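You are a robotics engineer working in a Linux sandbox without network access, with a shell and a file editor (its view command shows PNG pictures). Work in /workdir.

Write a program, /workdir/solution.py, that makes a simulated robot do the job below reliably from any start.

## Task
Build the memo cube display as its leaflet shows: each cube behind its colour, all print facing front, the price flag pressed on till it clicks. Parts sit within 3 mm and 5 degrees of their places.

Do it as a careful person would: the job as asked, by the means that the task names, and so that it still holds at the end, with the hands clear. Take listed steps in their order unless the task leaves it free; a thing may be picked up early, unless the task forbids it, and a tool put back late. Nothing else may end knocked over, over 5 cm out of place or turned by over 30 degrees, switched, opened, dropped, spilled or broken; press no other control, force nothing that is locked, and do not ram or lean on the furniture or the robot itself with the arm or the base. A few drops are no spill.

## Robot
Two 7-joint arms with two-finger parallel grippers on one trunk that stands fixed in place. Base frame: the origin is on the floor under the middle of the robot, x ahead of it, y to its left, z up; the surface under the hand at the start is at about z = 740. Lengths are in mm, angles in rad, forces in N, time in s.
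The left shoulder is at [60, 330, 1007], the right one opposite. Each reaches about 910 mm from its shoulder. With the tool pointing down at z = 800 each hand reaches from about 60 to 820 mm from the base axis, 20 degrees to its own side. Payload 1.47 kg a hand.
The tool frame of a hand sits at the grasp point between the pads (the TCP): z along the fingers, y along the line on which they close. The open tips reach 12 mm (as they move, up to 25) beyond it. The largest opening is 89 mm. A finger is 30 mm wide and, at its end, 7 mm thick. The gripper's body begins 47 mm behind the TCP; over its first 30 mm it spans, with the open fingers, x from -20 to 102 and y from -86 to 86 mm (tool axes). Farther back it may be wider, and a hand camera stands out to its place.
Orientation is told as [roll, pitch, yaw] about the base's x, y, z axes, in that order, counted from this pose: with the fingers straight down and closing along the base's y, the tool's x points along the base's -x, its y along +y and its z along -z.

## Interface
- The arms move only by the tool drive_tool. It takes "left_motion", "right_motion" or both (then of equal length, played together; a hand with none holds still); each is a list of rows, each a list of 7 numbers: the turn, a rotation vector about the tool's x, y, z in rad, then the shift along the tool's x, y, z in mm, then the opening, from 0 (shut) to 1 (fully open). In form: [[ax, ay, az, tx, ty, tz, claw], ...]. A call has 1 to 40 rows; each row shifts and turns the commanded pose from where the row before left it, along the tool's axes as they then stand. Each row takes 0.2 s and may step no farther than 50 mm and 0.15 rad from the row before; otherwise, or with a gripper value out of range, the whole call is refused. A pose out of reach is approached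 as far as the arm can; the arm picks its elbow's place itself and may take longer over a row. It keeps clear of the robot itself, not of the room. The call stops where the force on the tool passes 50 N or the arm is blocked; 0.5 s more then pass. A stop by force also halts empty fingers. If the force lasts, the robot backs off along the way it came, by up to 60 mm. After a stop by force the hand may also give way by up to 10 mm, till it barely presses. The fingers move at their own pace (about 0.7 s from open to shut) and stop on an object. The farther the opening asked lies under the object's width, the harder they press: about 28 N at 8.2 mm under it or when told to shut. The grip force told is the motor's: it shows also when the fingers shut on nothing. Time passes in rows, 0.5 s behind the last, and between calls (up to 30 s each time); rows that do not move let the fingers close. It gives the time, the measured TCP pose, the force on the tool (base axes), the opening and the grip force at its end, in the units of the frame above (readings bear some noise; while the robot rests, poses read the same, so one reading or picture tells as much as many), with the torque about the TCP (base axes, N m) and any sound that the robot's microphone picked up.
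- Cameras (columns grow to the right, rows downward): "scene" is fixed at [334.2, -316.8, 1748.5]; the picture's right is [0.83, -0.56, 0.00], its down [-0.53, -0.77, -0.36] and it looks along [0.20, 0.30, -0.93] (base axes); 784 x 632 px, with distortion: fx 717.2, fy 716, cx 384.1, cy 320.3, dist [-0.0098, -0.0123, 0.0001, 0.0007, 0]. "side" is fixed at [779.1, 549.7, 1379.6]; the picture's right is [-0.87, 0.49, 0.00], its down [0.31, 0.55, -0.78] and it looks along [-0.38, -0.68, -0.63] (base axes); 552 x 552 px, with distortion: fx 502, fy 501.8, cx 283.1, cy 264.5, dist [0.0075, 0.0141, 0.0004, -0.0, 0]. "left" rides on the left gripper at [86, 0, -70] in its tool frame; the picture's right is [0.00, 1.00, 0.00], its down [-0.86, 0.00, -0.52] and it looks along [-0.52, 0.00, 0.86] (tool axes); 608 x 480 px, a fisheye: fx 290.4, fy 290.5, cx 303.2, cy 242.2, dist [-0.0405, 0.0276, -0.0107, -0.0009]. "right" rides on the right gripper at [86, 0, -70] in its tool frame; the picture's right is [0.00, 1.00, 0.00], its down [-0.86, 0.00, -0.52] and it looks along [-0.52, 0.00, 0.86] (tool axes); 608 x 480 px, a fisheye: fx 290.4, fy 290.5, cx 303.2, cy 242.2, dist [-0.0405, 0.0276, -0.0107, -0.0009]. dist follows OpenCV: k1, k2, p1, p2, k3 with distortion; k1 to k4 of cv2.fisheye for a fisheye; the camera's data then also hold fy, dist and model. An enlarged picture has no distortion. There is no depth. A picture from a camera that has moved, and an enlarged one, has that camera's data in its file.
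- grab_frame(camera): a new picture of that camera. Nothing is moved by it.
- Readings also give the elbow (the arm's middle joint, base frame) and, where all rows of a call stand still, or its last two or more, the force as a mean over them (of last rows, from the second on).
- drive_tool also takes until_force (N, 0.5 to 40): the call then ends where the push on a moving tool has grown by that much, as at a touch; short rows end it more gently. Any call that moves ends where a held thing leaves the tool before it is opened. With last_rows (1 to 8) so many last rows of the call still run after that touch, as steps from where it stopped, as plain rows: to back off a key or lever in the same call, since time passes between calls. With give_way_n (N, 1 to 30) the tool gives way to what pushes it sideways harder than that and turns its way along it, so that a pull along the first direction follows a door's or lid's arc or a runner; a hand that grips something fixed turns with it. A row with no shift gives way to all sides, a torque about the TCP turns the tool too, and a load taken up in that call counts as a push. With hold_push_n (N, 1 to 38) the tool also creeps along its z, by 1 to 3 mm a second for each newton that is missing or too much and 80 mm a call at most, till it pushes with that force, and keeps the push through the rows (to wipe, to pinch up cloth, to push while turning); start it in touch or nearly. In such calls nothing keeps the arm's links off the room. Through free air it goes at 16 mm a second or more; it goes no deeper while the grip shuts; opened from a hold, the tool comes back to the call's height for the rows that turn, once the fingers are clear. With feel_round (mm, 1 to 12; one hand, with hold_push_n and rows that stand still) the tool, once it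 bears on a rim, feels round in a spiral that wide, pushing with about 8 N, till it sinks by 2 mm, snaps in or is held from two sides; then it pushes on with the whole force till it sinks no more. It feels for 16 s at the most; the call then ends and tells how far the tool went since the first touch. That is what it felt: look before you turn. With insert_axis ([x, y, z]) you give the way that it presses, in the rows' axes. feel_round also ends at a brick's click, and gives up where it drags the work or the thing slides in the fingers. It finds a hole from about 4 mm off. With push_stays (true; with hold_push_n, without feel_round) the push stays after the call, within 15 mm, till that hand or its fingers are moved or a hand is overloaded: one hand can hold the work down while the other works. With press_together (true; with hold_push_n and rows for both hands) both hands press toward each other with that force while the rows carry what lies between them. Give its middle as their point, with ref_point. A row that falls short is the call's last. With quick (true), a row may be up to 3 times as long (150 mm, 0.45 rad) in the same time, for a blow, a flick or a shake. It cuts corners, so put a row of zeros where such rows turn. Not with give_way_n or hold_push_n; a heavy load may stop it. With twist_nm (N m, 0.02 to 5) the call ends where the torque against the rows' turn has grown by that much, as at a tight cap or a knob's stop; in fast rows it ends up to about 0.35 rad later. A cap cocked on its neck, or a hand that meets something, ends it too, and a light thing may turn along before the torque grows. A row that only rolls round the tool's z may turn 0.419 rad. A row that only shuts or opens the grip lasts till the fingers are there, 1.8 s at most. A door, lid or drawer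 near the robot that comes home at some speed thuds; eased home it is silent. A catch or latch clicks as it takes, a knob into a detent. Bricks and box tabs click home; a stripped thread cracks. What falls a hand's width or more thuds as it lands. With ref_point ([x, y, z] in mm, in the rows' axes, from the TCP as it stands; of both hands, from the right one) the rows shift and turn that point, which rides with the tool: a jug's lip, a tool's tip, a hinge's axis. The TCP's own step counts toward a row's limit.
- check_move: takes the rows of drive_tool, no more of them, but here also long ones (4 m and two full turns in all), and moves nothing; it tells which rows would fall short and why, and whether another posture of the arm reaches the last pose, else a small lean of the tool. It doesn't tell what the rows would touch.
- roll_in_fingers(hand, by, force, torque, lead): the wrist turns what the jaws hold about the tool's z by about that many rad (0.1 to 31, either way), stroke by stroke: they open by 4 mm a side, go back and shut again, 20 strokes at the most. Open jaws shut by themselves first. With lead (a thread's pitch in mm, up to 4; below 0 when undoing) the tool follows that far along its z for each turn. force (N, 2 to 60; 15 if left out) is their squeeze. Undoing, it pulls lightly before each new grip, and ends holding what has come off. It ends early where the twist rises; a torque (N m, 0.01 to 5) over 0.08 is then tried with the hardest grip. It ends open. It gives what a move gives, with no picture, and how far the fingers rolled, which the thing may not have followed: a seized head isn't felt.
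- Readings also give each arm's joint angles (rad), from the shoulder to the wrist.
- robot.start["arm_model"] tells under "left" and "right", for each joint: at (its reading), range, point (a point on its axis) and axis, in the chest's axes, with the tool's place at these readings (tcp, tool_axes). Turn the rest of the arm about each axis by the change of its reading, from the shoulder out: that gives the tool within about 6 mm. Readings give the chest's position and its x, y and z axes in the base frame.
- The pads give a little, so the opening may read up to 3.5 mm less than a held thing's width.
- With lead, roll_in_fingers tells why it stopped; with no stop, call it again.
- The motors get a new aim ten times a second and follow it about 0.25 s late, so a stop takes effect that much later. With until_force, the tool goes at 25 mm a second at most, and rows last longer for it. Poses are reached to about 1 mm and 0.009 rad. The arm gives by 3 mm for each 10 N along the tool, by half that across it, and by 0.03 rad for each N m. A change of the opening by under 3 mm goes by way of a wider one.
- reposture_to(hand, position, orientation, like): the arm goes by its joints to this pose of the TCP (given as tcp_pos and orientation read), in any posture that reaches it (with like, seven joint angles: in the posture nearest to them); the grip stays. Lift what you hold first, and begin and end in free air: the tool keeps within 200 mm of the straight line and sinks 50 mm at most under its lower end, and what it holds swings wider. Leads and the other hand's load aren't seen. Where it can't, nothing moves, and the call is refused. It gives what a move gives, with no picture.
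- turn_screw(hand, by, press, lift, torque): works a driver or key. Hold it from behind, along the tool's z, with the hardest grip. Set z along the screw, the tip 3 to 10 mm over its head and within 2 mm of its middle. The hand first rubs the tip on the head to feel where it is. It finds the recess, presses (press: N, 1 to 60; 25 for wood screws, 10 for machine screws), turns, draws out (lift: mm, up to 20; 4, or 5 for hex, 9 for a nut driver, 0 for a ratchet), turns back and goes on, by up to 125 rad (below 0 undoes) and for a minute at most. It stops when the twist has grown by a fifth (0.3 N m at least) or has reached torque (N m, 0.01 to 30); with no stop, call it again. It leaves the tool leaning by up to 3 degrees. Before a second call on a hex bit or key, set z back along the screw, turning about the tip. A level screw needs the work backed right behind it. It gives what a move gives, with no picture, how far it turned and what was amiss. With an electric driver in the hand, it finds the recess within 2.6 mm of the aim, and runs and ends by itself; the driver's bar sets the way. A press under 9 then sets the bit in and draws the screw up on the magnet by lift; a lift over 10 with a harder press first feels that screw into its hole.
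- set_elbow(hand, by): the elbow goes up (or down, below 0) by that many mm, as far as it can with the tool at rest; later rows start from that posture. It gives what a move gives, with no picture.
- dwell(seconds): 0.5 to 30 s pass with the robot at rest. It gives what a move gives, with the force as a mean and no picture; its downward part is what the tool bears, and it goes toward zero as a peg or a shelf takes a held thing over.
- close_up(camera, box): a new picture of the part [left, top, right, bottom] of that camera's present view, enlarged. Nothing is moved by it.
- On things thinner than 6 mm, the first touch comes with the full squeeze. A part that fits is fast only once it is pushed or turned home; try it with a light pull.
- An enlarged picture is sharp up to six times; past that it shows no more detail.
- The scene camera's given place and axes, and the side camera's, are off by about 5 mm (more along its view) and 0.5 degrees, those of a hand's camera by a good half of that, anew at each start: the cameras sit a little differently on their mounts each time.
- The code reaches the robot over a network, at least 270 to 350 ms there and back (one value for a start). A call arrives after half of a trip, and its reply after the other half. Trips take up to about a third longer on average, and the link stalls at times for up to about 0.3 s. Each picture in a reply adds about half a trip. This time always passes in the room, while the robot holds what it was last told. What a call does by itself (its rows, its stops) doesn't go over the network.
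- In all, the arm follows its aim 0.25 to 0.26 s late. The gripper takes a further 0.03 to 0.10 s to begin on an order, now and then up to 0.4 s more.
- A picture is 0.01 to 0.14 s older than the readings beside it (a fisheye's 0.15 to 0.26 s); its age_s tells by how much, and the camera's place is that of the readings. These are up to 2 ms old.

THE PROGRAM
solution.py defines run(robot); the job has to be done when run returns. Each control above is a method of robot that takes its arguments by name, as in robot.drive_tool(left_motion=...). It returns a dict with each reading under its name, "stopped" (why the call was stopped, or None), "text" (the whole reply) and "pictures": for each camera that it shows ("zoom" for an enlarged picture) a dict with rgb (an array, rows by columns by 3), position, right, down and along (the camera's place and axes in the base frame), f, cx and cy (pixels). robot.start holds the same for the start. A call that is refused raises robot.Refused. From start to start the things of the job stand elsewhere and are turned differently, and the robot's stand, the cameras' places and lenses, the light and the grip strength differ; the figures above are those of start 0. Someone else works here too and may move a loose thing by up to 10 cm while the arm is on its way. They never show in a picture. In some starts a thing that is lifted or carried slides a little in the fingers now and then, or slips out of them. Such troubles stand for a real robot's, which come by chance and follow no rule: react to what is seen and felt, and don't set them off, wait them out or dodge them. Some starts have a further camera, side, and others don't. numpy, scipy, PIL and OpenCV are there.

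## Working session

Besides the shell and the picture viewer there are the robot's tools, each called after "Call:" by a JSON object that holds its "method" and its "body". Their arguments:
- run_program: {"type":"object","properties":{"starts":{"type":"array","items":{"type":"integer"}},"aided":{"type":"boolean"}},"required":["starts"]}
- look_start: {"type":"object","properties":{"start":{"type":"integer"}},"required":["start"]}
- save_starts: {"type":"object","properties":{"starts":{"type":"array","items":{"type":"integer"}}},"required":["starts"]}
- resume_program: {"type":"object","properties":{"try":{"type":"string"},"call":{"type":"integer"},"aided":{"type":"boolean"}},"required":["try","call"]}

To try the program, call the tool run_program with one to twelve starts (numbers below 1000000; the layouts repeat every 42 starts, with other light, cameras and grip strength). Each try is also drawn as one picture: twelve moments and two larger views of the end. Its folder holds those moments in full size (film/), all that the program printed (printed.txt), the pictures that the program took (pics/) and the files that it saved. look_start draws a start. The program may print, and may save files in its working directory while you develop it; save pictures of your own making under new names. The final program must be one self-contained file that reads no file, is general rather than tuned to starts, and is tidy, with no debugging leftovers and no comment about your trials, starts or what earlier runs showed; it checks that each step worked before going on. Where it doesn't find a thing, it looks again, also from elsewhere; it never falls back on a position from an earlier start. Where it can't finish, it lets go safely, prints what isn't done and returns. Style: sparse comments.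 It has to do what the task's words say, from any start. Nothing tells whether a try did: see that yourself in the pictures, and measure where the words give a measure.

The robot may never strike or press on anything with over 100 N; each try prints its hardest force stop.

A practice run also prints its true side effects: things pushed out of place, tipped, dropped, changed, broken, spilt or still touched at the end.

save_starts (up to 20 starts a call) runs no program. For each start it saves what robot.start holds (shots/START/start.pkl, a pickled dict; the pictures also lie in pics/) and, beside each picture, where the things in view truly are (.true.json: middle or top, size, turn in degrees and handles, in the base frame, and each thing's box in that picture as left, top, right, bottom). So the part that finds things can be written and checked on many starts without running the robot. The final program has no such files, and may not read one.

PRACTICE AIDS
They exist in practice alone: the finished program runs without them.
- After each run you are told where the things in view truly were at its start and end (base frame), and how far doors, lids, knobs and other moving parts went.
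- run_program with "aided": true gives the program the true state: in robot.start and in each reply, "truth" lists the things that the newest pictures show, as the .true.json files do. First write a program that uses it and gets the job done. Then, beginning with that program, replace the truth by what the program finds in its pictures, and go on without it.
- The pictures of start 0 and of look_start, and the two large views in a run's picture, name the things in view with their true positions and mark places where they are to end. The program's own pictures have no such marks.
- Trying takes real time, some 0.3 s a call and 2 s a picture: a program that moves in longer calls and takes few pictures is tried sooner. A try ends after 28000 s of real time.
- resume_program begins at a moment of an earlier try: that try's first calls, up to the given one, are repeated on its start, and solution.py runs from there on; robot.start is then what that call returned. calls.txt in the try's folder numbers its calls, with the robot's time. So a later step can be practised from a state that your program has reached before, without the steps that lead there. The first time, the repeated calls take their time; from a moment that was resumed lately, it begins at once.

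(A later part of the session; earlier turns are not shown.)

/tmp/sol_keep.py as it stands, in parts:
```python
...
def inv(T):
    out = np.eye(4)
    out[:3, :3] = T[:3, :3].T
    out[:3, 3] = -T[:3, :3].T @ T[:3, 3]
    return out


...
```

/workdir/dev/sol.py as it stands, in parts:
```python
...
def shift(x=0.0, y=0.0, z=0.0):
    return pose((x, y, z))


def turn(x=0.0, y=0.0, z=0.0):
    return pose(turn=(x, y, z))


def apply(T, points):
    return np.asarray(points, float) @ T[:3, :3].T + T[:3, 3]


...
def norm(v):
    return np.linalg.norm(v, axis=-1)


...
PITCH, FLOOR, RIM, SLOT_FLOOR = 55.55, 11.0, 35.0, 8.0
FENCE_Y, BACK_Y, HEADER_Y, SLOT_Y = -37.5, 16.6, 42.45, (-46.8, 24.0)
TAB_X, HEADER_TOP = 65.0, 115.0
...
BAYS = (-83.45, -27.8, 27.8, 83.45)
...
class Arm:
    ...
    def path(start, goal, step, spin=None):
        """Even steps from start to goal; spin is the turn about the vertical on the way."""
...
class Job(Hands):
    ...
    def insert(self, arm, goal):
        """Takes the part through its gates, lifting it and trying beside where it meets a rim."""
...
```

Call:
{"method": "run_program", "body": {"starts": [251,252,253,254,255,256,257,258,259,260,261,262]}}

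```text
start 251: the program ran to its end; ended at 788 s after 418 calls; force stops 0; side effects: none; picture: runs/044_start251/film.png
truly, at the start (base frame, mm): display base middle [484.0, 10.0, 757.0], turned -15.0 degrees; divider middle [683.0, -48.0, 762.0], turned -79.0 degrees; divider middle [690.0, -87.0, 762.0], turned -79.0 degrees; divider middle [698.0, -126.0, 762.0], turned -79.0 degrees; front fence middle [538.0, -269.0, 758.0], turned 149.0 degrees; header board middle [514.0, -308.0, 808.0], turned 149.0 degrees; memo cube middle [656.0, 306.0, 765.0], turned -74.0 degrees; memo cube middle [678.0, 136.0, 765.0], turned -110.0 degrees; memo cube middle [508.0, 274.0, 765.0], turned -111.0 degrees; memo cube middle [441.0, 141.0, 765.0], turned -90.0 degrees; price flag middle [538.0, -142.0, 772.0], turned 54.0 degrees; board holder middle [526.0, -289.0, 749.0], turned 149.0 degrees; divider holder middle [690.0, -87.0, 748.0], turned -79.0 degrees; marker cap middle [555.0, 370.0, 756.0], turned -90.0 degrees; nib holder middle [625.0, 370.0, 766.0], turned -90.0 degrees; marker cap middle [555.0, 430.0, 756.0], turned -90.0 degrees
truly, at the end (base frame, mm): display base middle [484.0, 10.0, 757.0], turned -15.0 degrees; divider middle [481.0, -1.0, 764.0], turned -16.0 degrees; divider middle [428.0, 14.0, 764.0], turned -15.0 degrees; divider middle [535.0, -16.0, 764.0], turned -15.0 degrees; front fence middle [475.0, -27.0, 763.0], turned -15.0 degrees; header board middle [496.0, 51.0, 813.0], turned -15.0 degrees; memo cube middle [401.0, 22.0, 776.0], turned -16.0 degrees; memo cube middle [456.0, 9.0, 776.0], turned -16.0 degrees; memo cube middle [508.0, -6.0, 776.0], turned -16.0 degrees; memo cube middle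 [563.0, -23.0, 776.0], turned -15.0 degrees; price flag middle [558.0, 33.0, 898.0], turned -15.0 degrees; marker cap middle [555.0, 490.0, 756.0], turned -90.0 degrees; marker cap middle [555.0, 430.0, 756.0], turned -90.0 degrees; marker cap middle [555.0, 370.0, 756.0], turned -90.0 degrees

start 252: the program ran to its end; ended at 992 s after 525 calls; force stops 0; side effects: none; picture: runs/044_start252/film.png
truly, at the start (base frame, mm): display base middle [488.0, -96.0, 757.0], turned 104.0 degrees; divider middle [621.0, -138.0, 762.0], turned -77.0 degrees; divider middle [630.0, -177.0, 762.0], turned -77.0 degrees; divider middle [639.0, -216.0, 762.0], turned -77.0 degrees; front fence middle [581.0, -393.0, 758.0], turned 159.0 degrees; header board middle [565.0, -435.0, 808.0], turned 159.0 degrees; memo cube middle [710.0, 145.0, 765.0], turned 85.0 degrees; memo cube middle [606.0, 95.0, 765.0], turned -124.0 degrees; memo cube middle [510.0, 209.0, 765.0], turned 12.0 degrees; memo cube middle [474.0, 107.0, 765.0], turned -90.0 degrees; price flag middle [637.0, -303.0, 772.0], turned -69.0 degrees; divider holder middle [630.0, -177.0, 748.0], turned -77.0 degrees; board holder middle [572.0, -415.0, 749.0], turned 159.0 degrees; marker cap middle [505.0, 270.0, 756.0], turned -90.0 degrees; nib holder middle [575.0, 270.0, 766.0], turned -90.0 degrees; marker cap middle [505.0, 330.0, 756.0], turned -90.0 degrees
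truly, at the end (base frame, mm): display base middle [488.0, -96.0, 757.0], turned 104.0 degrees; divider middle [513.0, -147.0, 764.0], turned 104.0 degrees; divider middle [499.0, -93.0, 764.0], turned 104.0 degrees; divider middle [485.0, -39.0, 764.0], turned 104.0 degrees; front fence middle [524.0, -87.0, 763.0], turned 104.0 degrees; header board middle [447.0, -107.0, 813.0], turned 104.0 degrees; memo cube middle [518.0, -174.0, 776.0], turned 104.0 degrees; memo cube middle [504.0, -121.0, 776.0], turned 104.0 degrees; memo cube middle [490.0, -66.0, 776.0], turned 104.0 degrees; memo cube middle [478.0, -13.0, 776.0], turned 104.0 degrees; price flag middle [431.0, -44.0, 898.0], turned 104.0 degrees; marker block middle [540.0, 550.0, 757.0], turned -90.0 degrees; marker cap middle [505.0, 390.0, 756.0], turned -90.0 degrees; marker cap middle [505.0, 330.0, 756.0], turned -90.0 degrees; nib holder middle [575.0, 390.0, 766.0], turned -90.0 degrees; board holder middle [573.0, -416.0, 749.0], turned 159.0 degrees
the right hand met something
the fence rests on a wall
the fence rests on a wall
the yellow cube slipped out of the fingers
the green cube has moved

start 253: the program ran to its end; ended at 756 s after 414 calls; force stops 0; side effects: none; picture: runs/044_start253/film.png
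truly, at the start (base frame, mm): display base middle [464.0, -62.0, 757.0], turned 25.0 degrees; divider middle [647.0, -79.0, 762.0], turned -61.0 degrees; divider middle [667.0, -114.0, 762.0], turned -61.0 degrees; divider middle [686.0, -149.0, 762.0], turned -61.0 degrees; front fence middle [507.0, -333.0, 758.0], turned -144.0 degrees; header board middle [534.0, -370.0, 808.0], turned -144.0 degrees; memo cube middle [682.0, 242.0, 765.0], turned -75.0 degrees; memo cube middle [672.0, 81.0, 765.0], turned -85.0 degrees; memo cube middle [598.0, 129.0, 765.0], turned -89.0 degrees; memo cube middle [457.0, 154.0, 765.0], turned -85.0 degrees; price flag middle [492.0, -203.0, 772.0], turned -108.0 degrees; marker cap middle [505.0, 320.0, 756.0], turned -90.0 degrees; nib holder middle [575.0, 320.0, 766.0], turned -90.0 degrees; marker cap middle [505.0, 380.0, 756.0], turned -90.0 degrees; board holder middle [521.0, -352.0, 749.0], turned -144.0 degrees; ink cartridge middle [665.0, 335.0, 803.0], turned -90.0 degrees
truly, at the end (base frame, mm): display base middle [464.0, -62.0, 757.0], turned 25.0 degrees; divider middle [469.0, -73.0, 764.0], turned 25.0 degrees; divider middle [419.0, -97.0, 764.0], turned 25.0 degrees; divider middle [520.0, -49.0, 764.0], turned 25.0 degrees; front fence middle [481.0, -97.0, 763.0], turned 25.0 degrees; header board middle [446.0, -24.0, 813.0], turned 25.0 degrees; memo cube middle [394.0, -107.0, 776.0], turned 25.0 degrees; memo cube middle [444.0, -83.0, 776.0], turned 25.0 degrees; memo cube middle [494.0, -59.0, 776.0], turned 26.0 degrees; memo cube middle [545.0, -36.0, 776.0], turned 25.0 degrees; price flag middle [504.0, 4.0, 898.0], turned 25.0 degrees; marker cap middle [505.0, 440.0, 756.0], turned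 -90.0 degrees; marker cap middle [505.0, 380.0, 756.0], turned -90.0 degrees; marker block middle [540.0, 600.0, 757.0], turned -90.0 degrees; nib holder middle [575.0, 440.0, 766.0], turned -90.0 degrees; marker cap middle [505.0, 320.0, 756.0], turned -90.0 degrees

start 254: the program ran to its end; ended at 747 s after 429 calls; force stops 0; side effects: none; picture: runs/044_start254/film.png
truly, at the start (base frame, mm): display base middle [401.0, -105.0, 757.0], turned -107.0 degrees; divider middle [648.0, -119.0, 762.0], turned -80.0 degrees; divider middle [655.0, -159.0, 762.0], turned -80.0 degrees; divider middle [661.0, -198.0, 762.0], turned -80.0 degrees; front fence middle [663.0, -324.0, 758.0], turned -167.0 degrees; header board middle [674.0, -368.0, 808.0], turned -167.0 degrees; memo cube middle [669.0, 262.0, 765.0], turned -167.0 degrees; memo cube middle [661.0, 84.0, 765.0], turned -128.0 degrees; memo cube middle [427.0, 181.0, 765.0], turned -75.0 degrees; memo cube middle [480.0, 83.0, 765.0], turned -106.0 degrees; price flag middle [564.0, -77.0, 772.0], turned -43.0 degrees; marker cap middle [505.0, 320.0, 756.0], turned -90.0 degrees; nib holder middle [575.0, 320.0, 766.0], turned -90.0 degrees; ink cartridge middle [665.0, 335.0, 803.0], turned -90.0 degrees; marker cap middle [505.0, 380.0, 756.0], turned -90.0 degrees; nib holder middle [575.0, 380.0, 766.0], turned -90.0 degrees
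truly, at the end (base frame, mm): display base middle [401.0, -105.0, 757.0], turned -107.0 degrees; divider middle [390.0, -102.0, 764.0], turned -107.0 degrees; divider middle [406.0, -49.0, 764.0], turned -107.0 degrees; divider middle [374.0, -155.0, 764.0], turned -107.0 degrees; front fence middle [365.0, -94.0, 763.0], turned -107.0 degrees; header board middle [442.0, -117.0, 813.0], turned -107.0 degrees; memo cube middle [416.0, -22.0, 776.0], turned -107.0 degrees; memo cube middle [400.0, -77.0, 776.0], turned -107.0 degrees; memo cube middle [384.0, -129.0, 776.0], turned -107.0 degrees; memo cube middle [367.0, -182.0, 776.0], turned -107.0 degrees; price flag middle [424.0, -180.0, 898.0], turned -107.0 degrees; marker cap middle [505.0, 440.0, 756.0], turned -90.0 degrees; marker cap middle [505.0, 380.0, 756.0], turned -90.0 degrees; marker block middle [540.0, 600.0, 757.0], turned -90.0 degrees; nib holder middle [575.0, 440.0, 766.0], turned -90.0 degrees; marker cap middle [505.0, 320.0, 756.0], turned -90.0 degrees

start 255: the program ran to its end; ended at 851 s after 454 calls; force stops 0; side effects: none; picture: runs/044_start255/film.png
truly, at the start (base frame, mm): display base middle [476.0, -144.0, 757.0], turned -6.0 degrees; divider middle [554.0, 54.0, 762.0], turned -89.0 degrees; divider middle [555.0, 14.0, 762.0], turned -89.0 degrees; divider middle [555.0, -26.0, 762.0], turned -89.0 degrees; front fence middle [518.0, -378.0, 758.0], turned -146.0 degrees; header board middle [543.0, -416.0, 808.0], turned -146.0 degrees; memo cube middle [610.0, 176.0, 765.0], turned -99.0 degrees; memo cube middle [640.0, 26.0, 765.0], turned -80.0 degrees; memo cube middle [460.0, 162.0, 765.0], turned -87.0 degrees; memo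 cube middle [379.0, 47.0, 765.0], turned -118.0 degrees; price flag middle [467.0, -257.0, 772.0], turned -113.0 degrees; divider holder middle [554.0, 14.0, 748.0], turned -89.0 degrees; marker cap middle [505.0, 270.0, 756.0], turned -90.0 degrees; nib holder middle [575.0, 270.0, 766.0], turned -90.0 degrees; marker cap middle [505.0, 330.0, 756.0], turned -90.0 degrees; ink cartridge middle [665.0, 285.0, 803.0], turned -90.0 degrees
truly, at the end (base frame, mm): display base middle [476.0, -144.0, 757.0], turned -6.0 degrees; divider middle [475.0, -155.0, 764.0], turned -6.0 degrees; divider middle [420.0, -149.0, 764.0], turned -6.0 degrees; divider middle [530.0, -161.0, 764.0], turned -6.0 degrees; front fence middle [472.0, -181.0, 763.0], turned -6.0 degrees; header board middle [480.0, -102.0, 813.0], turned -6.0 degrees; memo cube middle [392.0, -144.0, 776.0], turned -6.0 degrees; memo cube middle [448.0, -150.0, 776.0], turned -6.0 degrees; memo cube middle [503.0, -157.0, 776.0], turned -7.0 degrees; memo cube middle [557.0, -162.0, 776.0], turned -6.0 degrees; price flag middle [545.0, -109.0, 898.0], turned -6.0 degrees; marker block middle [540.0, 550.0, 757.0], turned -90.0 degrees; marker cap middle [505.0, 390.0, 756.0], turned -90.0 degrees; board holder middle [531.0, -398.0, 749.0], turned -146.0 degrees; marker cap middle [505.0, 330.0, 756.0], turned -90.0 degrees; nib holder middle [575.0, 390.0, 766.0], turned -90.0 degrees
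the pink cube slipped out of the fingers

start 256: the program ran to its end; ended at 839 s after 446 calls; force stops 0; side effects: none; picture: runs/044_start256/film.png
truly, at the start (base frame, mm): display base middle [523.0, 33.0, 757.0], turned 166.0 degrees; divider middle [705.0, 8.0, 762.0], turned -83.0 degrees; divider middle [710.0, -32.0, 762.0], turned -83.0 degrees; divider middle [715.0, -71.0, 762.0], turned -83.0 degrees; front fence middle [667.0, -272.0, 758.0], turned 168.0 degrees; header board middle [658.0, -317.0, 808.0], turned 168.0 degrees; memo cube middle [654.0, 293.0, 765.0], turned 58.0 degrees; memo cube middle [741.0, 140.0, 765.0], turned -60.0 degrees; memo cube middle [492.0, 294.0, 765.0], turned -52.0 degrees; memo cube middle [623.0, 200.0, 765.0], turned -29.0 degrees; price flag middle [636.0, -111.0, 772.0], turned -66.0 degrees; marker cap middle [555.0, 370.0, 756.0], turned -90.0 degrees; nib holder middle [625.0, 370.0, 766.0], turned -90.0 degrees; marker cap middle [555.0, 430.0, 756.0], turned -90.0 degrees; ink cartridge middle [715.0, 385.0, 803.0], turned -90.0 degrees; nib holder middle [625.0, 430.0, 766.0], turned -90.0 degrees
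truly, at the end (base frame, mm): display base middle [523.0, 33.0, 757.0], turned 166.0 degrees; divider middle [580.0, 30.0, 764.0], turned 166.0 degrees; divider middle [526.0, 44.0, 764.0], turned 165.0 degrees; divider middle [472.0, 58.0, 764.0], turned 166.0 degrees; front fence middle [532.0, 69.0, 763.0], turned 166.0 degrees; header board middle [512.0, -8.0, 813.0], turned 166.0 degrees; memo cube middle [607.0, 21.0, 776.0], turned 165.0 degrees; memo cube middle [553.0, 36.0, 776.0], turned 165.0 degrees; memo cube middle [499.0, 48.0, 776.0], turned 165.0 degrees; memo cube middle [445.0, 62.0, 776.0], turned 166.0 degrees; price flag middle [449.0, 8.0, 898.0], turned 165.0 degrees; marker cap middle [555.0, 490.0, 756.0], turned -90.0 degrees; marker cap middle [555.0, 430.0, 756.0], turned -90.0 degrees; marker cap middle [555.0, 370.0, 756.0], turned -90.0 degrees

start 257: the program ran to its end; ended at 796 s after 421 calls; force stops 0; side effects: none; picture: runs/044_start257/film.png
truly, at the start (base frame, mm): display base middle [405.0, -174.0, 757.0], turned -73.0 degrees; divider middle [666.0, -58.0, 762.0], turned -89.0 degrees; divider middle [667.0, -98.0, 762.0], turned -89.0 degrees; divider middle [667.0, -138.0, 762.0], turned -89.0 degrees; front fence middle [656.0, -365.0, 758.0], turned -174.0 degrees; header board middle [661.0, -410.0, 808.0], turned -174.0 degrees; memo cube middle [690.0, 133.0, 765.0], turned -113.0 degrees; memo cube middle [609.0, 28.0, 765.0], turned -101.0 degrees; memo cube middle [545.0, 166.0, 765.0], turned 35.0 degrees; memo cube middle [529.0, 3.0, 765.0], turned 23.0 degrees; price flag middle [572.0, -148.0, 772.0], turned 78.0 degrees; marker cap middle [505.0, 270.0, 756.0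], turned -90.0 degrees; nib holder middle [575.0, 270.0, 766.0], turned -90.0 degrees; marker cap middle [505.0, 330.0, 756.0], turned -90.0 degrees; nib holder middle [575.0, 330.0, 766.0], turned -90.0 degrees; ink cartridge middle [665.0, 285.0, 803.0], turned -90.0 degrees
truly, at the end (base frame, mm): display base middle [405.0, -174.0, 757.0], turned -73.0 degrees; divider middle [394.0, -178.0, 764.0], turned -73.0 degrees; divider middle [378.0, -124.0, 764.0], turned -74.0 degrees; divider middle [410.0, -231.0, 764.0], turned -73.0 degrees; front fence middle [369.0, -185.0, 763.0], turned -73.0 degrees; header board middle [445.0, -162.0, 813.0], turned -73.0 degrees; memo cube middle [372.0, -98.0, 776.0], turned -74.0 degrees; memo cube middle [388.0, -150.0, 776.0], turned -74.0 degrees; memo cube middle [404.0, -204.0, 776.0], turned -73.0 degrees; memo cube middle [420.0, -257.0, 776.0], turned -74.0 degrees; price flag middle [464.0, -224.0, 898.0], turned -74.0 degrees; marker block middle [540.0, 550.0, 757.0], turned -90.0 degrees; marker cap middle [505.0, 390.0, 756.0], turned -90.0 degrees; marker cap middle [505.0, 330.0, 756.0], turned -90.0 degrees; nib holder middle [575.0, 390.0, 766.0], turned -90.0 degrees

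start 258: the program ran to its end; ended at 788 s after 454 calls; force stops 0; side effects: none; picture: runs/044_start258/film.png
truly, at the start (base frame, mm): display base middle [466.0, -43.0, 757.0], turned -65.0 degrees; divider middle [616.0, -25.0, 762.0], turned -60.0 degrees; divider middle [636.0, -60.0, 762.0], turned -60.0 degrees; divider middle [656.0, -95.0, 762.0], turned -60.0 degrees; front fence middle [571.0, -320.0, 758.0], turned -157.0 degrees; header board middle [589.0, -362.0, 808.0], turned -157.0 degrees; memo cube middle [696.0, 212.0, 765.0], turned -109.0 degrees; memo cube middle [683.0, 113.0, 765.0], turned -124.0 degrees; memo cube middle [388.0, 233.0, 765.0], turned -74.0 degrees; memo cube middle [497.0, 170.0, 765.0], turned -134.0 degrees; price flag middle [641.0, -188.0, 772.0], turned -109.0 degrees; board holder middle [581.0, -342.0, 749.0], turned -157.0 degrees; marker cap middle [505.0, 320.0, 756.0], turned -90.0 degrees; divider holder middle [635.0, -60.0, 748.0], turned -60.0 degrees; nib holder middle [575.0, 320.0, 766.0], turned -90.0 degrees; marker cap middle [505.0, 380.0, 756.0], turned -90.0 degrees
truly, at the end (base frame, mm): display base middle [466.0, -43.0, 757.0], turned -65.0 degrees; divider middle [432.0, 3.0, 764.0], turned -65.0 degrees; divider middle [456.0, -48.0, 764.0], turned -64.0 degrees; divider middle [480.0, -98.0, 764.0], turned -65.0 degrees; front fence middle [432.0, -59.0, 763.0], turned -65.0 degrees; header board middle [504.0, -25.0, 813.0], turned -65.0 degrees; memo cube middle [422.0, 28.0, 776.0], turned -65.0 degrees; memo cube middle [445.0, -22.0, 776.0], turned -65.0 degrees; memo cube middle [470.0, -73.0, 776.0], turned -64.0 degrees; memo cube middle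 [492.0, -124.0, 776.0], turned -65.0 degrees; price flag middle [532.0, -84.0, 898.0], turned -64.0 degrees; marker cap middle [505.0, 440.0, 756.0], turned -90.0 degrees; marker cap middle [505.0, 380.0, 756.0], turned -90.0 degrees; marker block middle [540.0, 600.0, 757.0], turned -90.0 degrees; nib holder middle [575.0, 440.0, 766.0], turned -90.0 degrees; marker cap middle [505.0, 320.0, 756.0], turned -90.0 degrees
the blue cube slipped out of the fingers

start 259: the program ran to its end; ended at 1041 s after 541 calls; force stops 0; side effects: none; picture: runs/044_start259/film.png
truly, at the start (base frame, mm): display base middle [460.0, 19.0, 757.0], turned -169.0 degrees; divider middle [636.0, 104.0, 762.0], turned -84.0 degrees; divider middle [640.0, 64.0, 762.0], turned -84.0 degrees; divider middle [645.0, 24.0, 762.0], turned -84.0 degrees; front fence middle [532.0, -214.0, 758.0], turned 150.0 degrees; header board middle [509.0, -253.0, 808.0], turned 150.0 degrees; memo cube middle [612.0, 309.0, 765.0], turned -102.0 degrees; memo cube middle [619.0, 204.0, 765.0], turned -98.0 degrees; memo cube middle [538.0, 311.0, 765.0], turned -83.0 degrees; memo cube middle [446.0, 144.0, 765.0], turned -88.0 degrees; price flag middle [651.0, -101.0, 772.0], turned 144.0 degrees; board holder middle [520.0, -234.0, 749.0], turned 150.0 degrees; marker cap middle [505.0, 370.0, 756.0], turned -90.0 degrees; nib holder middle [575.0, 370.0, 766.0], turned -90.0 degrees; marker cap middle [505.0, 430.0, 756.0], turned -90.0 degrees; ink cartridge middle [665.0, 385.0, 803.0], turned -90.0 degrees
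truly, at the end (base frame, mm): display base middle [460.0, 19.0, 757.0], turned -169.0 degrees; divider middle [513.0, 41.0, 764.0], turned -169.0 degrees; divider middle [458.0, 30.0, 764.0], turned -169.0 degrees; divider middle [404.0, 20.0, 764.0], turned -170.0 degrees; front fence middle [453.0, 56.0, 763.0], turned -170.0 degrees; header board middle [468.0, -23.0, 813.0], turned -169.0 degrees; memo cube middle [541.0, 44.0, 776.0], turned -170.0 degrees; memo cube middle [486.0, 33.0, 776.0], turned -170.0 degrees; memo cube middle [431.0, 23.0, 776.0], turned -170.0 degrees; memo cube middle [378.0, 13.0, 776.0], turned -169.0 degrees; price flag middle [404.0, -35.0, 898.0], turned -170.0 degrees; marker cap middle [505.0, 490.0, 756.0], turned -90.0 degrees; marker cap middle [505.0, 430.0, 756.0], turned -90.0 degrees; marker cap middle [505.0, 370.0, 756.0], turned -90.0 degrees; nib holder middle [575.0, 490.0, 766.0], turned -90.0 degrees; marker block middle [540.0, 650.0, 757.0], turned -90.0 degrees
the divider did not go in
the header slipped out of the fingers
the header has moved

start 260: the program ran to its end; ended at 808 s after 451 calls; force stops 0; side effects: none; picture: runs/044_start260/film.png
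truly, at the start (base frame, mm): display base middle [530.0, 0.0, 757.0], turned -104.0 degrees; divider middle [679.0, 22.0, 762.0], turned -73.0 degrees; divider middle [690.0, -17.0, 762.0], turned -73.0 degrees; divider middle [702.0, -55.0, 762.0], turned -73.0 degrees; front fence middle [494.0, -279.0, 758.0], turned 147.0 degrees; header board middle [469.0, -317.0, 808.0], turned 147.0 degrees; memo cube middle [632.0, 279.0, 765.0], turned 66.0 degrees; memo cube middle [693.0, 164.0, 765.0], turned -135.0 degrees; memo cube middle [424.0, 278.0, 765.0], turned -158.0 degrees; memo cube middle [547.0, 239.0, 765.0], turned -55.0 degrees; price flag middle [593.0, -170.0, 772.0], turned -108.0 degrees; marker cap middle [505.0, 370.0, 756.0], turned -90.0 degrees; nib holder middle [575.0, 370.0, 766.0], turned -90.0 degrees; board holder middle [481.0, -299.0, 749.0], turned 147.0 degrees; marker cap middle [505.0, 430.0, 756.0], turned -90.0 degrees; ink cartridge middle [665.0, 385.0, 803.0], turned -90.0 degrees
truly, at the end (base frame, mm): display base middle [530.0, 0.0, 757.0], turned -104.0 degrees; divider middle [505.0, -51.0, 764.0], turned -104.0 degrees; divider middle [532.0, 57.0, 764.0], turned -104.0 degrees; divider middle [519.0, 3.0, 764.0], turned -104.0 degrees; front fence middle [493.0, 9.0, 763.0], turned -104.0 degrees; header board middle [571.0, -10.0, 813.0], turned -104.0 degrees; memo cube middle [540.0, 84.0, 776.0], turned -104.0 degrees; memo cube middle [528.0, 30.0, 776.0], turned -104.0 degrees; memo cube middle [514.0, -24.0, 776.0], turned -104.0 degrees; memo cube middle [501.0, -78.0, 776.0], turned -104.0 degrees; price flag middle [555.0, -73.0, 898.0], turned -104.0 degrees; marker cap middle [505.0, 490.0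, 756.0], turned -90.0 degrees; marker cap middle [505.0, 430.0, 756.0], turned -90.0 degrees; marker cap middle [505.0, 370.0, 756.0], turned -90.0 degrees; nib holder middle [575.0, 490.0, 766.0], turned -90.0 degrees; marker block middle [540.0, 650.0, 757.0], turned -90.0 degrees

start 261: the program ran to its end; ended at 1143 s after 563 calls; force stops 0; side effects: none; picture: runs/044_start261/film.png
truly, at the start (base frame, mm): display base middle [560.0, 1.0, 757.0], turned -92.0 degrees; divider middle [722.0, -14.0, 762.0], turned -79.0 degrees; divider middle [729.0, -53.0, 762.0], turned -79.0 degrees; divider middle [737.0, -93.0, 762.0], turned -79.0 degrees; front fence middle [660.0, -265.0, 758.0], turned 178.0 degrees; header board middle [659.0, -311.0, 808.0], turned 178.0 degrees; memo cube middle [688.0, 288.0, 765.0], turned 42.0 degrees; memo cube middle [705.0, 152.0, 765.0], turned -44.0 degrees; memo cube middle [434.0, 167.0, 765.0], turned -69.0 degrees; memo cube middle [610.0, 181.0, 765.0], turned -77.0 degrees; price flag middle [578.0, -203.0, 772.0], turned -54.0 degrees; marker cap middle [555.0, 370.0, 756.0], turned -90.0 degrees; nib holder middle [625.0, 370.0, 766.0], turned -90.0 degrees; board holder middle [659.0, -289.0, 749.0], turned 178.0 degrees; marker cap middle [555.0, 430.0, 756.0], turned -90.0 degrees; nib holder middle [625.0, 430.0, 766.0], turned -90.0 degrees
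truly, at the end (base frame, mm): display base middle [560.0, 1.0, 757.0], turned -92.0 degrees; divider middle [549.0, 1.0, 764.0], turned -92.0 degrees; divider middle [551.0, 57.0, 764.0], turned -92.0 degrees; divider middle [547.0, -55.0, 764.0], turned -92.0 degrees; front fence middle [522.0, 2.0, 763.0], turned -92.0 degrees; header board middle [603.0, 0.0, 813.0], turned -92.0 degrees; memo cube middle [553.0, 85.0, 776.0], turned -92.0 degrees; memo cube middle [551.0, 28.0, 776.0], turned -92.0 degrees; memo cube middle [550.0, -28.0, 776.0], turned -92.0 degrees; memo cube middle [548.0, -83.0, 776.0], turned -92.0 degrees; price flag middle [601.0, -65.0, 898.0], turned -92.0 degrees; marker cap middle [555.0, 490.0, 756.0], turned -90.0 degrees; marker cap middle [555.0, 430.0, 756.0], turned -90.0 degrees; marker cap middle [555.0, 370.0, 756.0], turned -90.0 degrees
the divider slipped out of the fingers
the divider slipped out of the fingers
the pink cube has moved
the flag slipped out of the fingers

start 262: the program ran to its end; ended at 834 s after 463 calls; force stops 0; side effects: none; picture: runs/044_start262/film.png
truly, at the start (base frame, mm): display base middle [405.0, -143.0, 757.0], turned -94.0 degrees; divider middle [673.0, -73.0, 762.0], turned -73.0 degrees; divider middle [685.0, -112.0, 762.0], turned -73.0 degrees; divider middle [697.0, -150.0, 762.0], turned -73.0 degrees; front fence middle [682.0, -379.0, 758.0], turned 155.0 degrees; header board middle [663.0, -421.0, 808.0], turned 155.0 degrees; memo cube middle [618.0, 124.0, 765.0], turned -68.0 degrees; memo cube middle [587.0, -81.0, 765.0], turned -89.0 degrees; memo cube middle [597.0, 35.0, 765.0], turned -68.0 degrees; memo cube middle [514.0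, 83.0, 765.0], turned -96.0 degrees; price flag middle [613.0, -239.0, 772.0], turned -118.0 degrees; marker cap middle [505.0, 220.0, 756.0], turned -90.0 degrees; nib holder middle [575.0, 220.0, 766.0], turned -90.0 degrees; marker cap middle [505.0, 280.0, 756.0], turned -90.0 degrees; nib holder middle [575.0, 280.0, 766.0], turned -90.0 degrees; ink cartridge middle [665.0, 235.0, 803.0], turned -90.0 degrees
truly, at the end (base frame, mm): display base middle [405.0, -141.0, 757.0], turned -95.0 degrees; divider middle [398.0, -84.0, 764.0], turned -94.0 degrees; divider middle [389.0, -196.0, 764.0], turned -95.0 degrees; divider middle [394.0, -140.0, 764.0], turned -95.0 degrees; front fence middle [368.0, -138.0, 763.0], turned -95.0 degrees; header board middle [447.0, -145.0, 813.0], turned -95.0 degrees; memo cube middle [403.0, -57.0, 776.0], turned -94.0 degrees; memo cube middle [398.0, -113.0, 776.0], turned -95.0 degrees; memo cube middle [394.0, -169.0, 776.0], turned -95.0 degrees; memo cube middle [389.0, -224.0, 776.0], turned -95.0 degrees; price flag middle [442.0, -210.0, 898.0], turned -95.0 degrees; marker block middle [540.0, 500.0, 757.0], turned -90.0 degrees; marker cap middle [505.0, 340.0, 756.0], turned -90.0 degrees; marker barrel middle [564.0, 665.0, 751.0], turned -90.0 degrees; marker cap middle [505.0, 280.0, 756.0], turned -90.0 degrees
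the green cube has moved
```

```bash
cd /workdir; cat dev/last.py; cat dev/ends.py | head -30; ls runs/044_start251 runs/044_start251/film; python3 dev/last.py 044 2 6
```

```text
# last.py RUN: the close-up of each try that looks most squarely at the display's front, after the cubes are in
import sys,glob,json,re,numpy as np,cv2
tiles=[]
for d in sorted(glob.glob(f'/workdir/runs/{sys.argv[1]}_*')):
    fs=sorted(glob.glob(d+'/pics/*_zoom.png'),key=lambda f:int(f.split('/')[-1].split('_')[0]))[-int(sys.argv[2]):]
    for f in fs:
        im=cv2.imread(f); s=min(320/im.shape[1],260/im.shape[0]); im=cv2.resize(im,None,fx=s,fy=s,interpolation=cv2.INTER_AREA)
        t=np.zeros((260,320,3),np.uint8); t[:im.shape[0],:im.shape[1]]=im
        cv2.putText(t,d.split('start')[-1],(3,16),0,0.6,(0,255,255),2); tiles.append(t)
n=int(sys.argv[3]) if len(sys.argv)>3 else 6
tiles+=[tiles[0]*0]*(-len(tiles)%n)
cv2.imwrite('/workdir/out/a.png',np.vstack([np.hstack(tiles[i:i+n]) for i in range(0,len(tiles),n)]))
# ends.py RUN: crops of the display from the last scene picture of each start
import sys,glob,re,json,cv2,numpy as np,os
ims=[]
for d in sorted(glob.glob(f'/workdir/runs/{sys.argv[1]}_start*'),key=lambda d:int(d.split('start')[-1])):
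    im=cv2.imread(d+'/film.png'); ims.append((d,im))
print(ims[0][1].shape)
runs/044_start251:
calls.txt
film
film.png
pics
printed.txt
solution.py

runs/044_start251/film:
00_0s.png
01_35s.png
02_69s.png
03_107s.png
04_158s.png
05_214s.png
06_326s.png
07_442s.png
08_522s.png
09_607s.png
10_711s.png
11_788s.png
```

View /workdir/out/a.png

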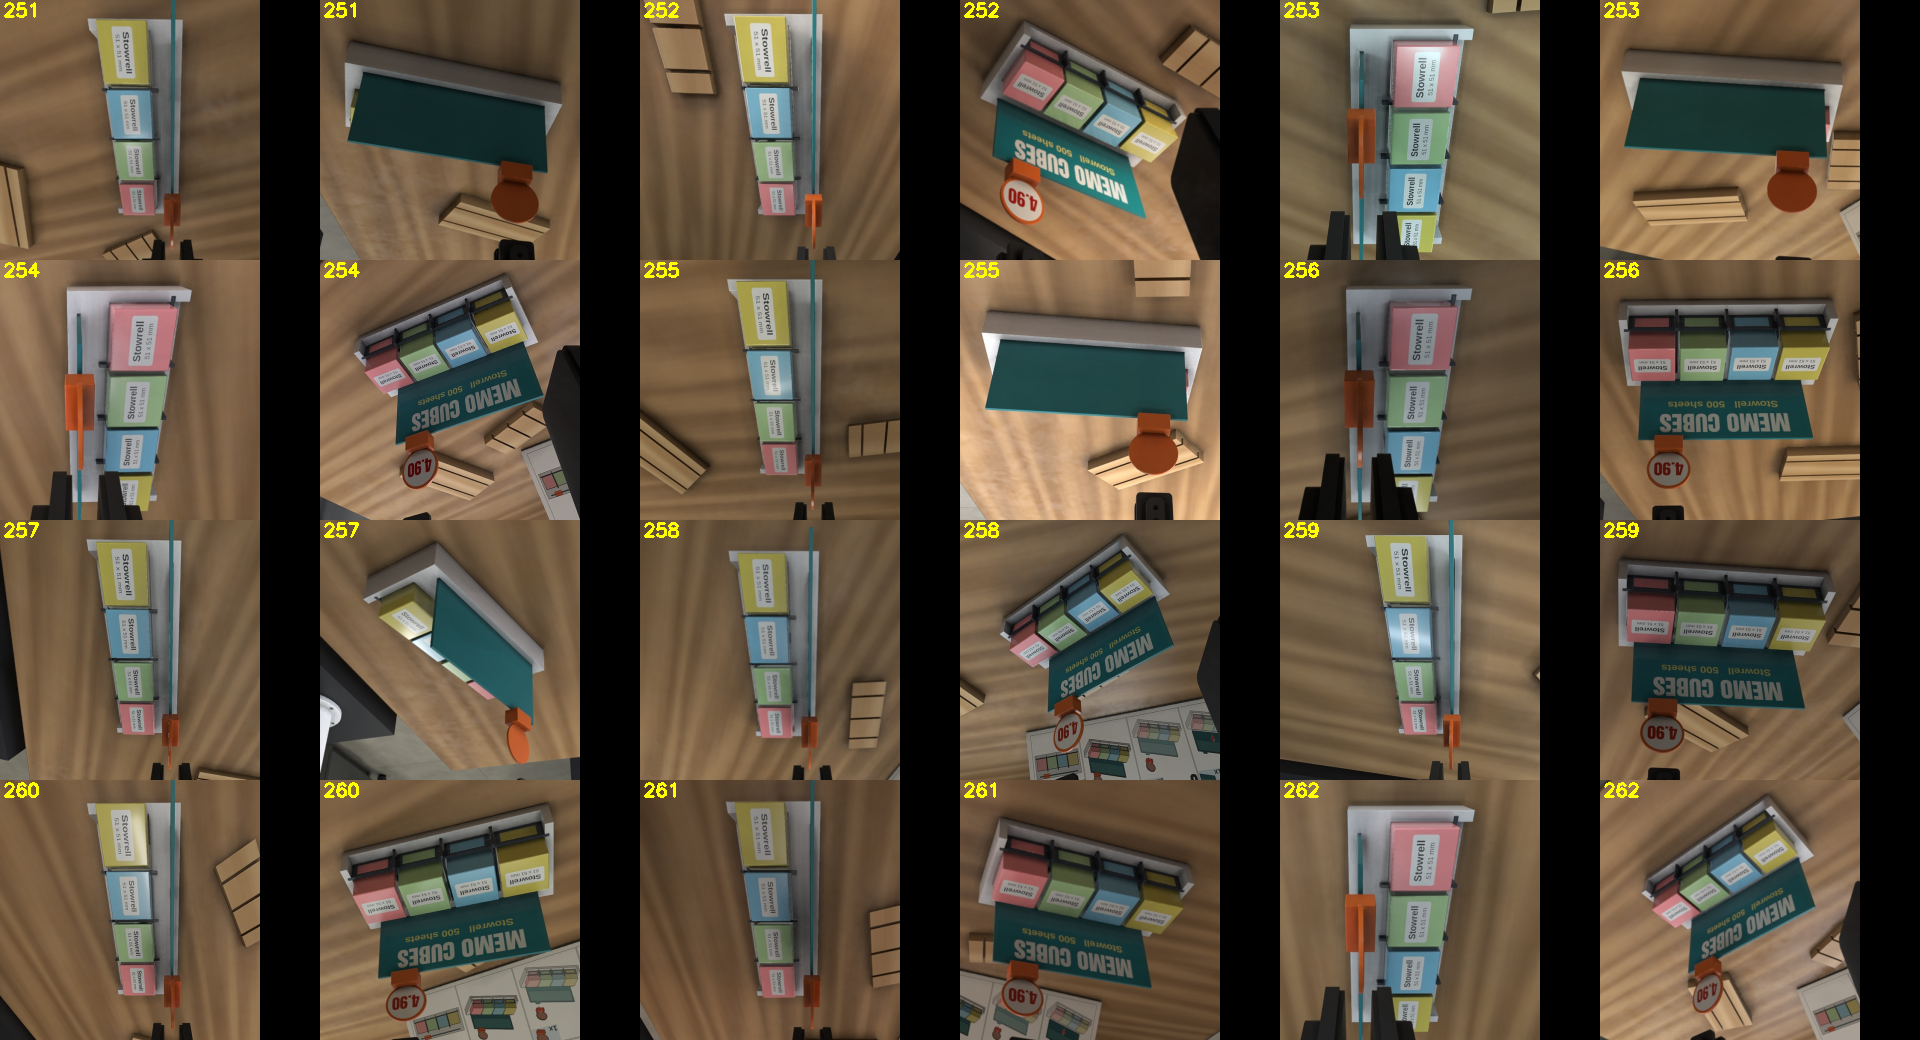

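```bash
cd /workdir && cat > dev/m44.py <<'E'
import sys; sys.path.insert(0,'dev')
from sol import *
# base; 3 dividers; fence; header; 4 cubes; flag  (x, y, yaw)
D={251:"484 10 -15;481 -1 -16;428 14 -15;535 -16 -15;475 -27 -15;496 51 -15;401 22 -16;456 9 -16;508 -6 -16;563 -23 -15;558 33 -15",
252:"488 -96 104;513 -147 104;499 -93 104;485 -39 104;524 -87 104;447 -107 104;518 -174 104;504 -121 104;490 -66 104;478 -13 104;431 -44 104",
253:"464 -62 25;469 -73 25;419 -97 25;520 -49 25;481 -97 25;446 -24 25;394 -107 25;444 -83 25;494 -59 26;545 -36 25;504 4 25",
254:"401 -105 -107;390 -102 -107;406 -49 -107;374 -155 -107;365 -94 -107;442 -117 -107;416 -22 -107;400 -77 -107;384 -129 -107;367 -182 -107;424 -180 -107",
255:"476 -144 -6;475 -155 -6;420 -149 -6;530 -161 -6;472 -181 -6;480 -102 -6;392 -144 -6;448 -150 -6;503 -157 -7;557 -162 -6;545 -109 -6",
256:"523 33 166;580 30 166;526 44 165;472 58 166;532 69 166;512 -8 166;607 21 165;553 36 165;499 48 165;445 62 166;449 8 165",
257:"405 -174 -73;394 -178 -73;378 -124 -74;410 -231 -73;369 -185 -73;445 -162 -73;372 -98 -74;388 -150 -74;404 -204 -73;420 -257 -74;464 -224 -74",
258:"466 -43 -65;432 3 -65;456 -48 -64;480 -98 -65;432 -59 -65;504 -25 -65;422 28 -65;445 -22 -65;470 -73 -64;492 -124 -65;532 -84 -64",
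259:"460 19 -169;513 41 -169;458 30 -169;404 20 -170;453 56 -170;468 -23 -169;541 44 -170;486 33 -170;431 23 -170;378 13 -169;404 -35 -170",
260:"530 0 -104;505 -51 -104;532 57 -104;519 3 -104;493 9 -104;571 -10 -104;540 84 -104;528 30 -104;514 -24 -104;501 -78 -104;555 -73 -104",
261:"560 1 -92;549 1 -92;551 57 -92;547 -55 -92;522 2 -92;603 0 -92;553 85 -92;551 28 -92;550 -28 -92;548 -83 -92;601 -65 -92",
262:"405 -141 -95;398 -84 -94;389 -196 -95;394 -140 -95;368 -138 -95;447 -145 -95;403 -57 -94;398 -113 -95;394 -169 -95;389 -224 -95;442 -210 -95"}
seats=[(x,np.mean(SLOT_Y)) for x in (-PITCH,0,PITCH)]+[(0,FENCE_Y),(0,HEADER_Y)]+[(x,(FENCE_Y+1.5+BACK_Y)/2) for x in BAYS]+[(TAB_X,HEADER_Y)]
print(np.round(seats,1).tolist())
for s,t in D.items():
    a=np.array([r.split() for r in t.split(';')],float); B=shift(*a[0,:2],0)@turn(z=np.radians(a[0,2]))
    p=apply(inv(B),np.c_[a[1:,:2],np.zeros(10)])[:,:2]; p[:3]=p[:3][np.argsort(p[:3,0])]
    print(s,norm(p-seats).round(1),'yaw',np.abs(a[1:,2]-a[0,2]).max())
E
python3 dev/m44.py; grep -l "no click" runs/044_*/printed.txt; cmp solution.py out/final_044.py && wc -l solution.py; grep -n "#" solution.py | grep -v -- "-----" 
```

```text
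[[-55.6, -11.4], [0.0, -11.4], [55.6, -11.4], [0.0, -37.5], [0.0, 42.4], [-83.4, -9.7], [-27.8, -9.7], [27.8, -9.7], [83.4, -9.7], [65.0, 42.4]]
251 [0.9 0.1 0.7 1.1 1.  0.3 1.8 0.7 2.2 1.2] yaw 1.0
252 [0.5 0.2 0.7 0.4 0.8 0.7 0.4 1.  0.8 0.8] yaw 0.0
253 [1.3 0.7 0.8 1.5 0.5 1.8 1.2 0.7 1.4 1. ] yaw 1.0
254 [0.6 0.3 0.3 0.1 0.6 0.4 1.4 0.5 0.3 1.5] yaw 0.0
255 [0.7 0.4 0.2 0.3 0.5 0.9 1.  0.6 1.  0.4] yaw 1.0
256 [0.7 0.2 0.5 0.4 0.8 1.4 0.7 1.3 0.9 0.8] yaw 1.0
257 [0.3 0.7 0.6 0.1 0.7 1.2 0.5 0.6 0.4 0.6] yaw 1.0
258 [0.5 0.4 0.9 0.2 0.5 0.5 0.5 1.3 1.4 0.1] yaw 1.0
259 [0.7 0.3 0.8 0.2 0.3 1.  1.  0.3 1.8 0.3] yaw 1.0
260 [0.5 0.2 0.5 0.6 0.3 1.  1.  0.6 0.9 0.6] yaw 0.0
261 [0.5 0.6 0.9 0.6 0.8 0.3 1.2 1.7 1.1 1. ] yaw 0.0
262 [0.8 0.4 0.7 0.4 0.4 0.4 0.6 1.6 1.2 0.7] yaw 1.0
2074 solution.py
156:# Each part's frame: origin under its middle, x to the right and y to the back as seen from its front.
210:# The piece of its holder that hides a plate's foot, in the plate's frame.
216:# Where a part shows which way it faces: the notch, the patches, the lettering.
255:# Against the table's wood: log red/green, log blue/green, and the range of the log brightness.
267:SLATE = [(-0.29, 0.4, -0.9, -0.1)]  # the grey of a dark plate is bluer than the shade in the base
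1046:# Where the watching hand's camera may stand: the slope of its sight, its distance and the tool's lean.
1049:# A part goes in through gates, its leading end first. A gate gives how far the part keeps off the wall at that end,
1050:# the heights of both ends over the seat (before it, after it, and under which it is passed), the force that ends
1051:# a try, and two ways to try beside.
1066:WIDE = 2.3  # a part that ends farther than this from its line has gone beside the gate
1093:# A way to hold a part: the tool's pose in its frame, the width between the pads and the side that the hand comes from.
1390:        # The boards have to be known first: they stand in the hand's way, and a stretch of one looks like a divider.
1401:        # The hand leans far out at the fence's end, into room that the arm will hide from the scene camera.
1580:        # The tips go forward as the fingers shut; at a plate's edges they are to end on what it lies on.
```

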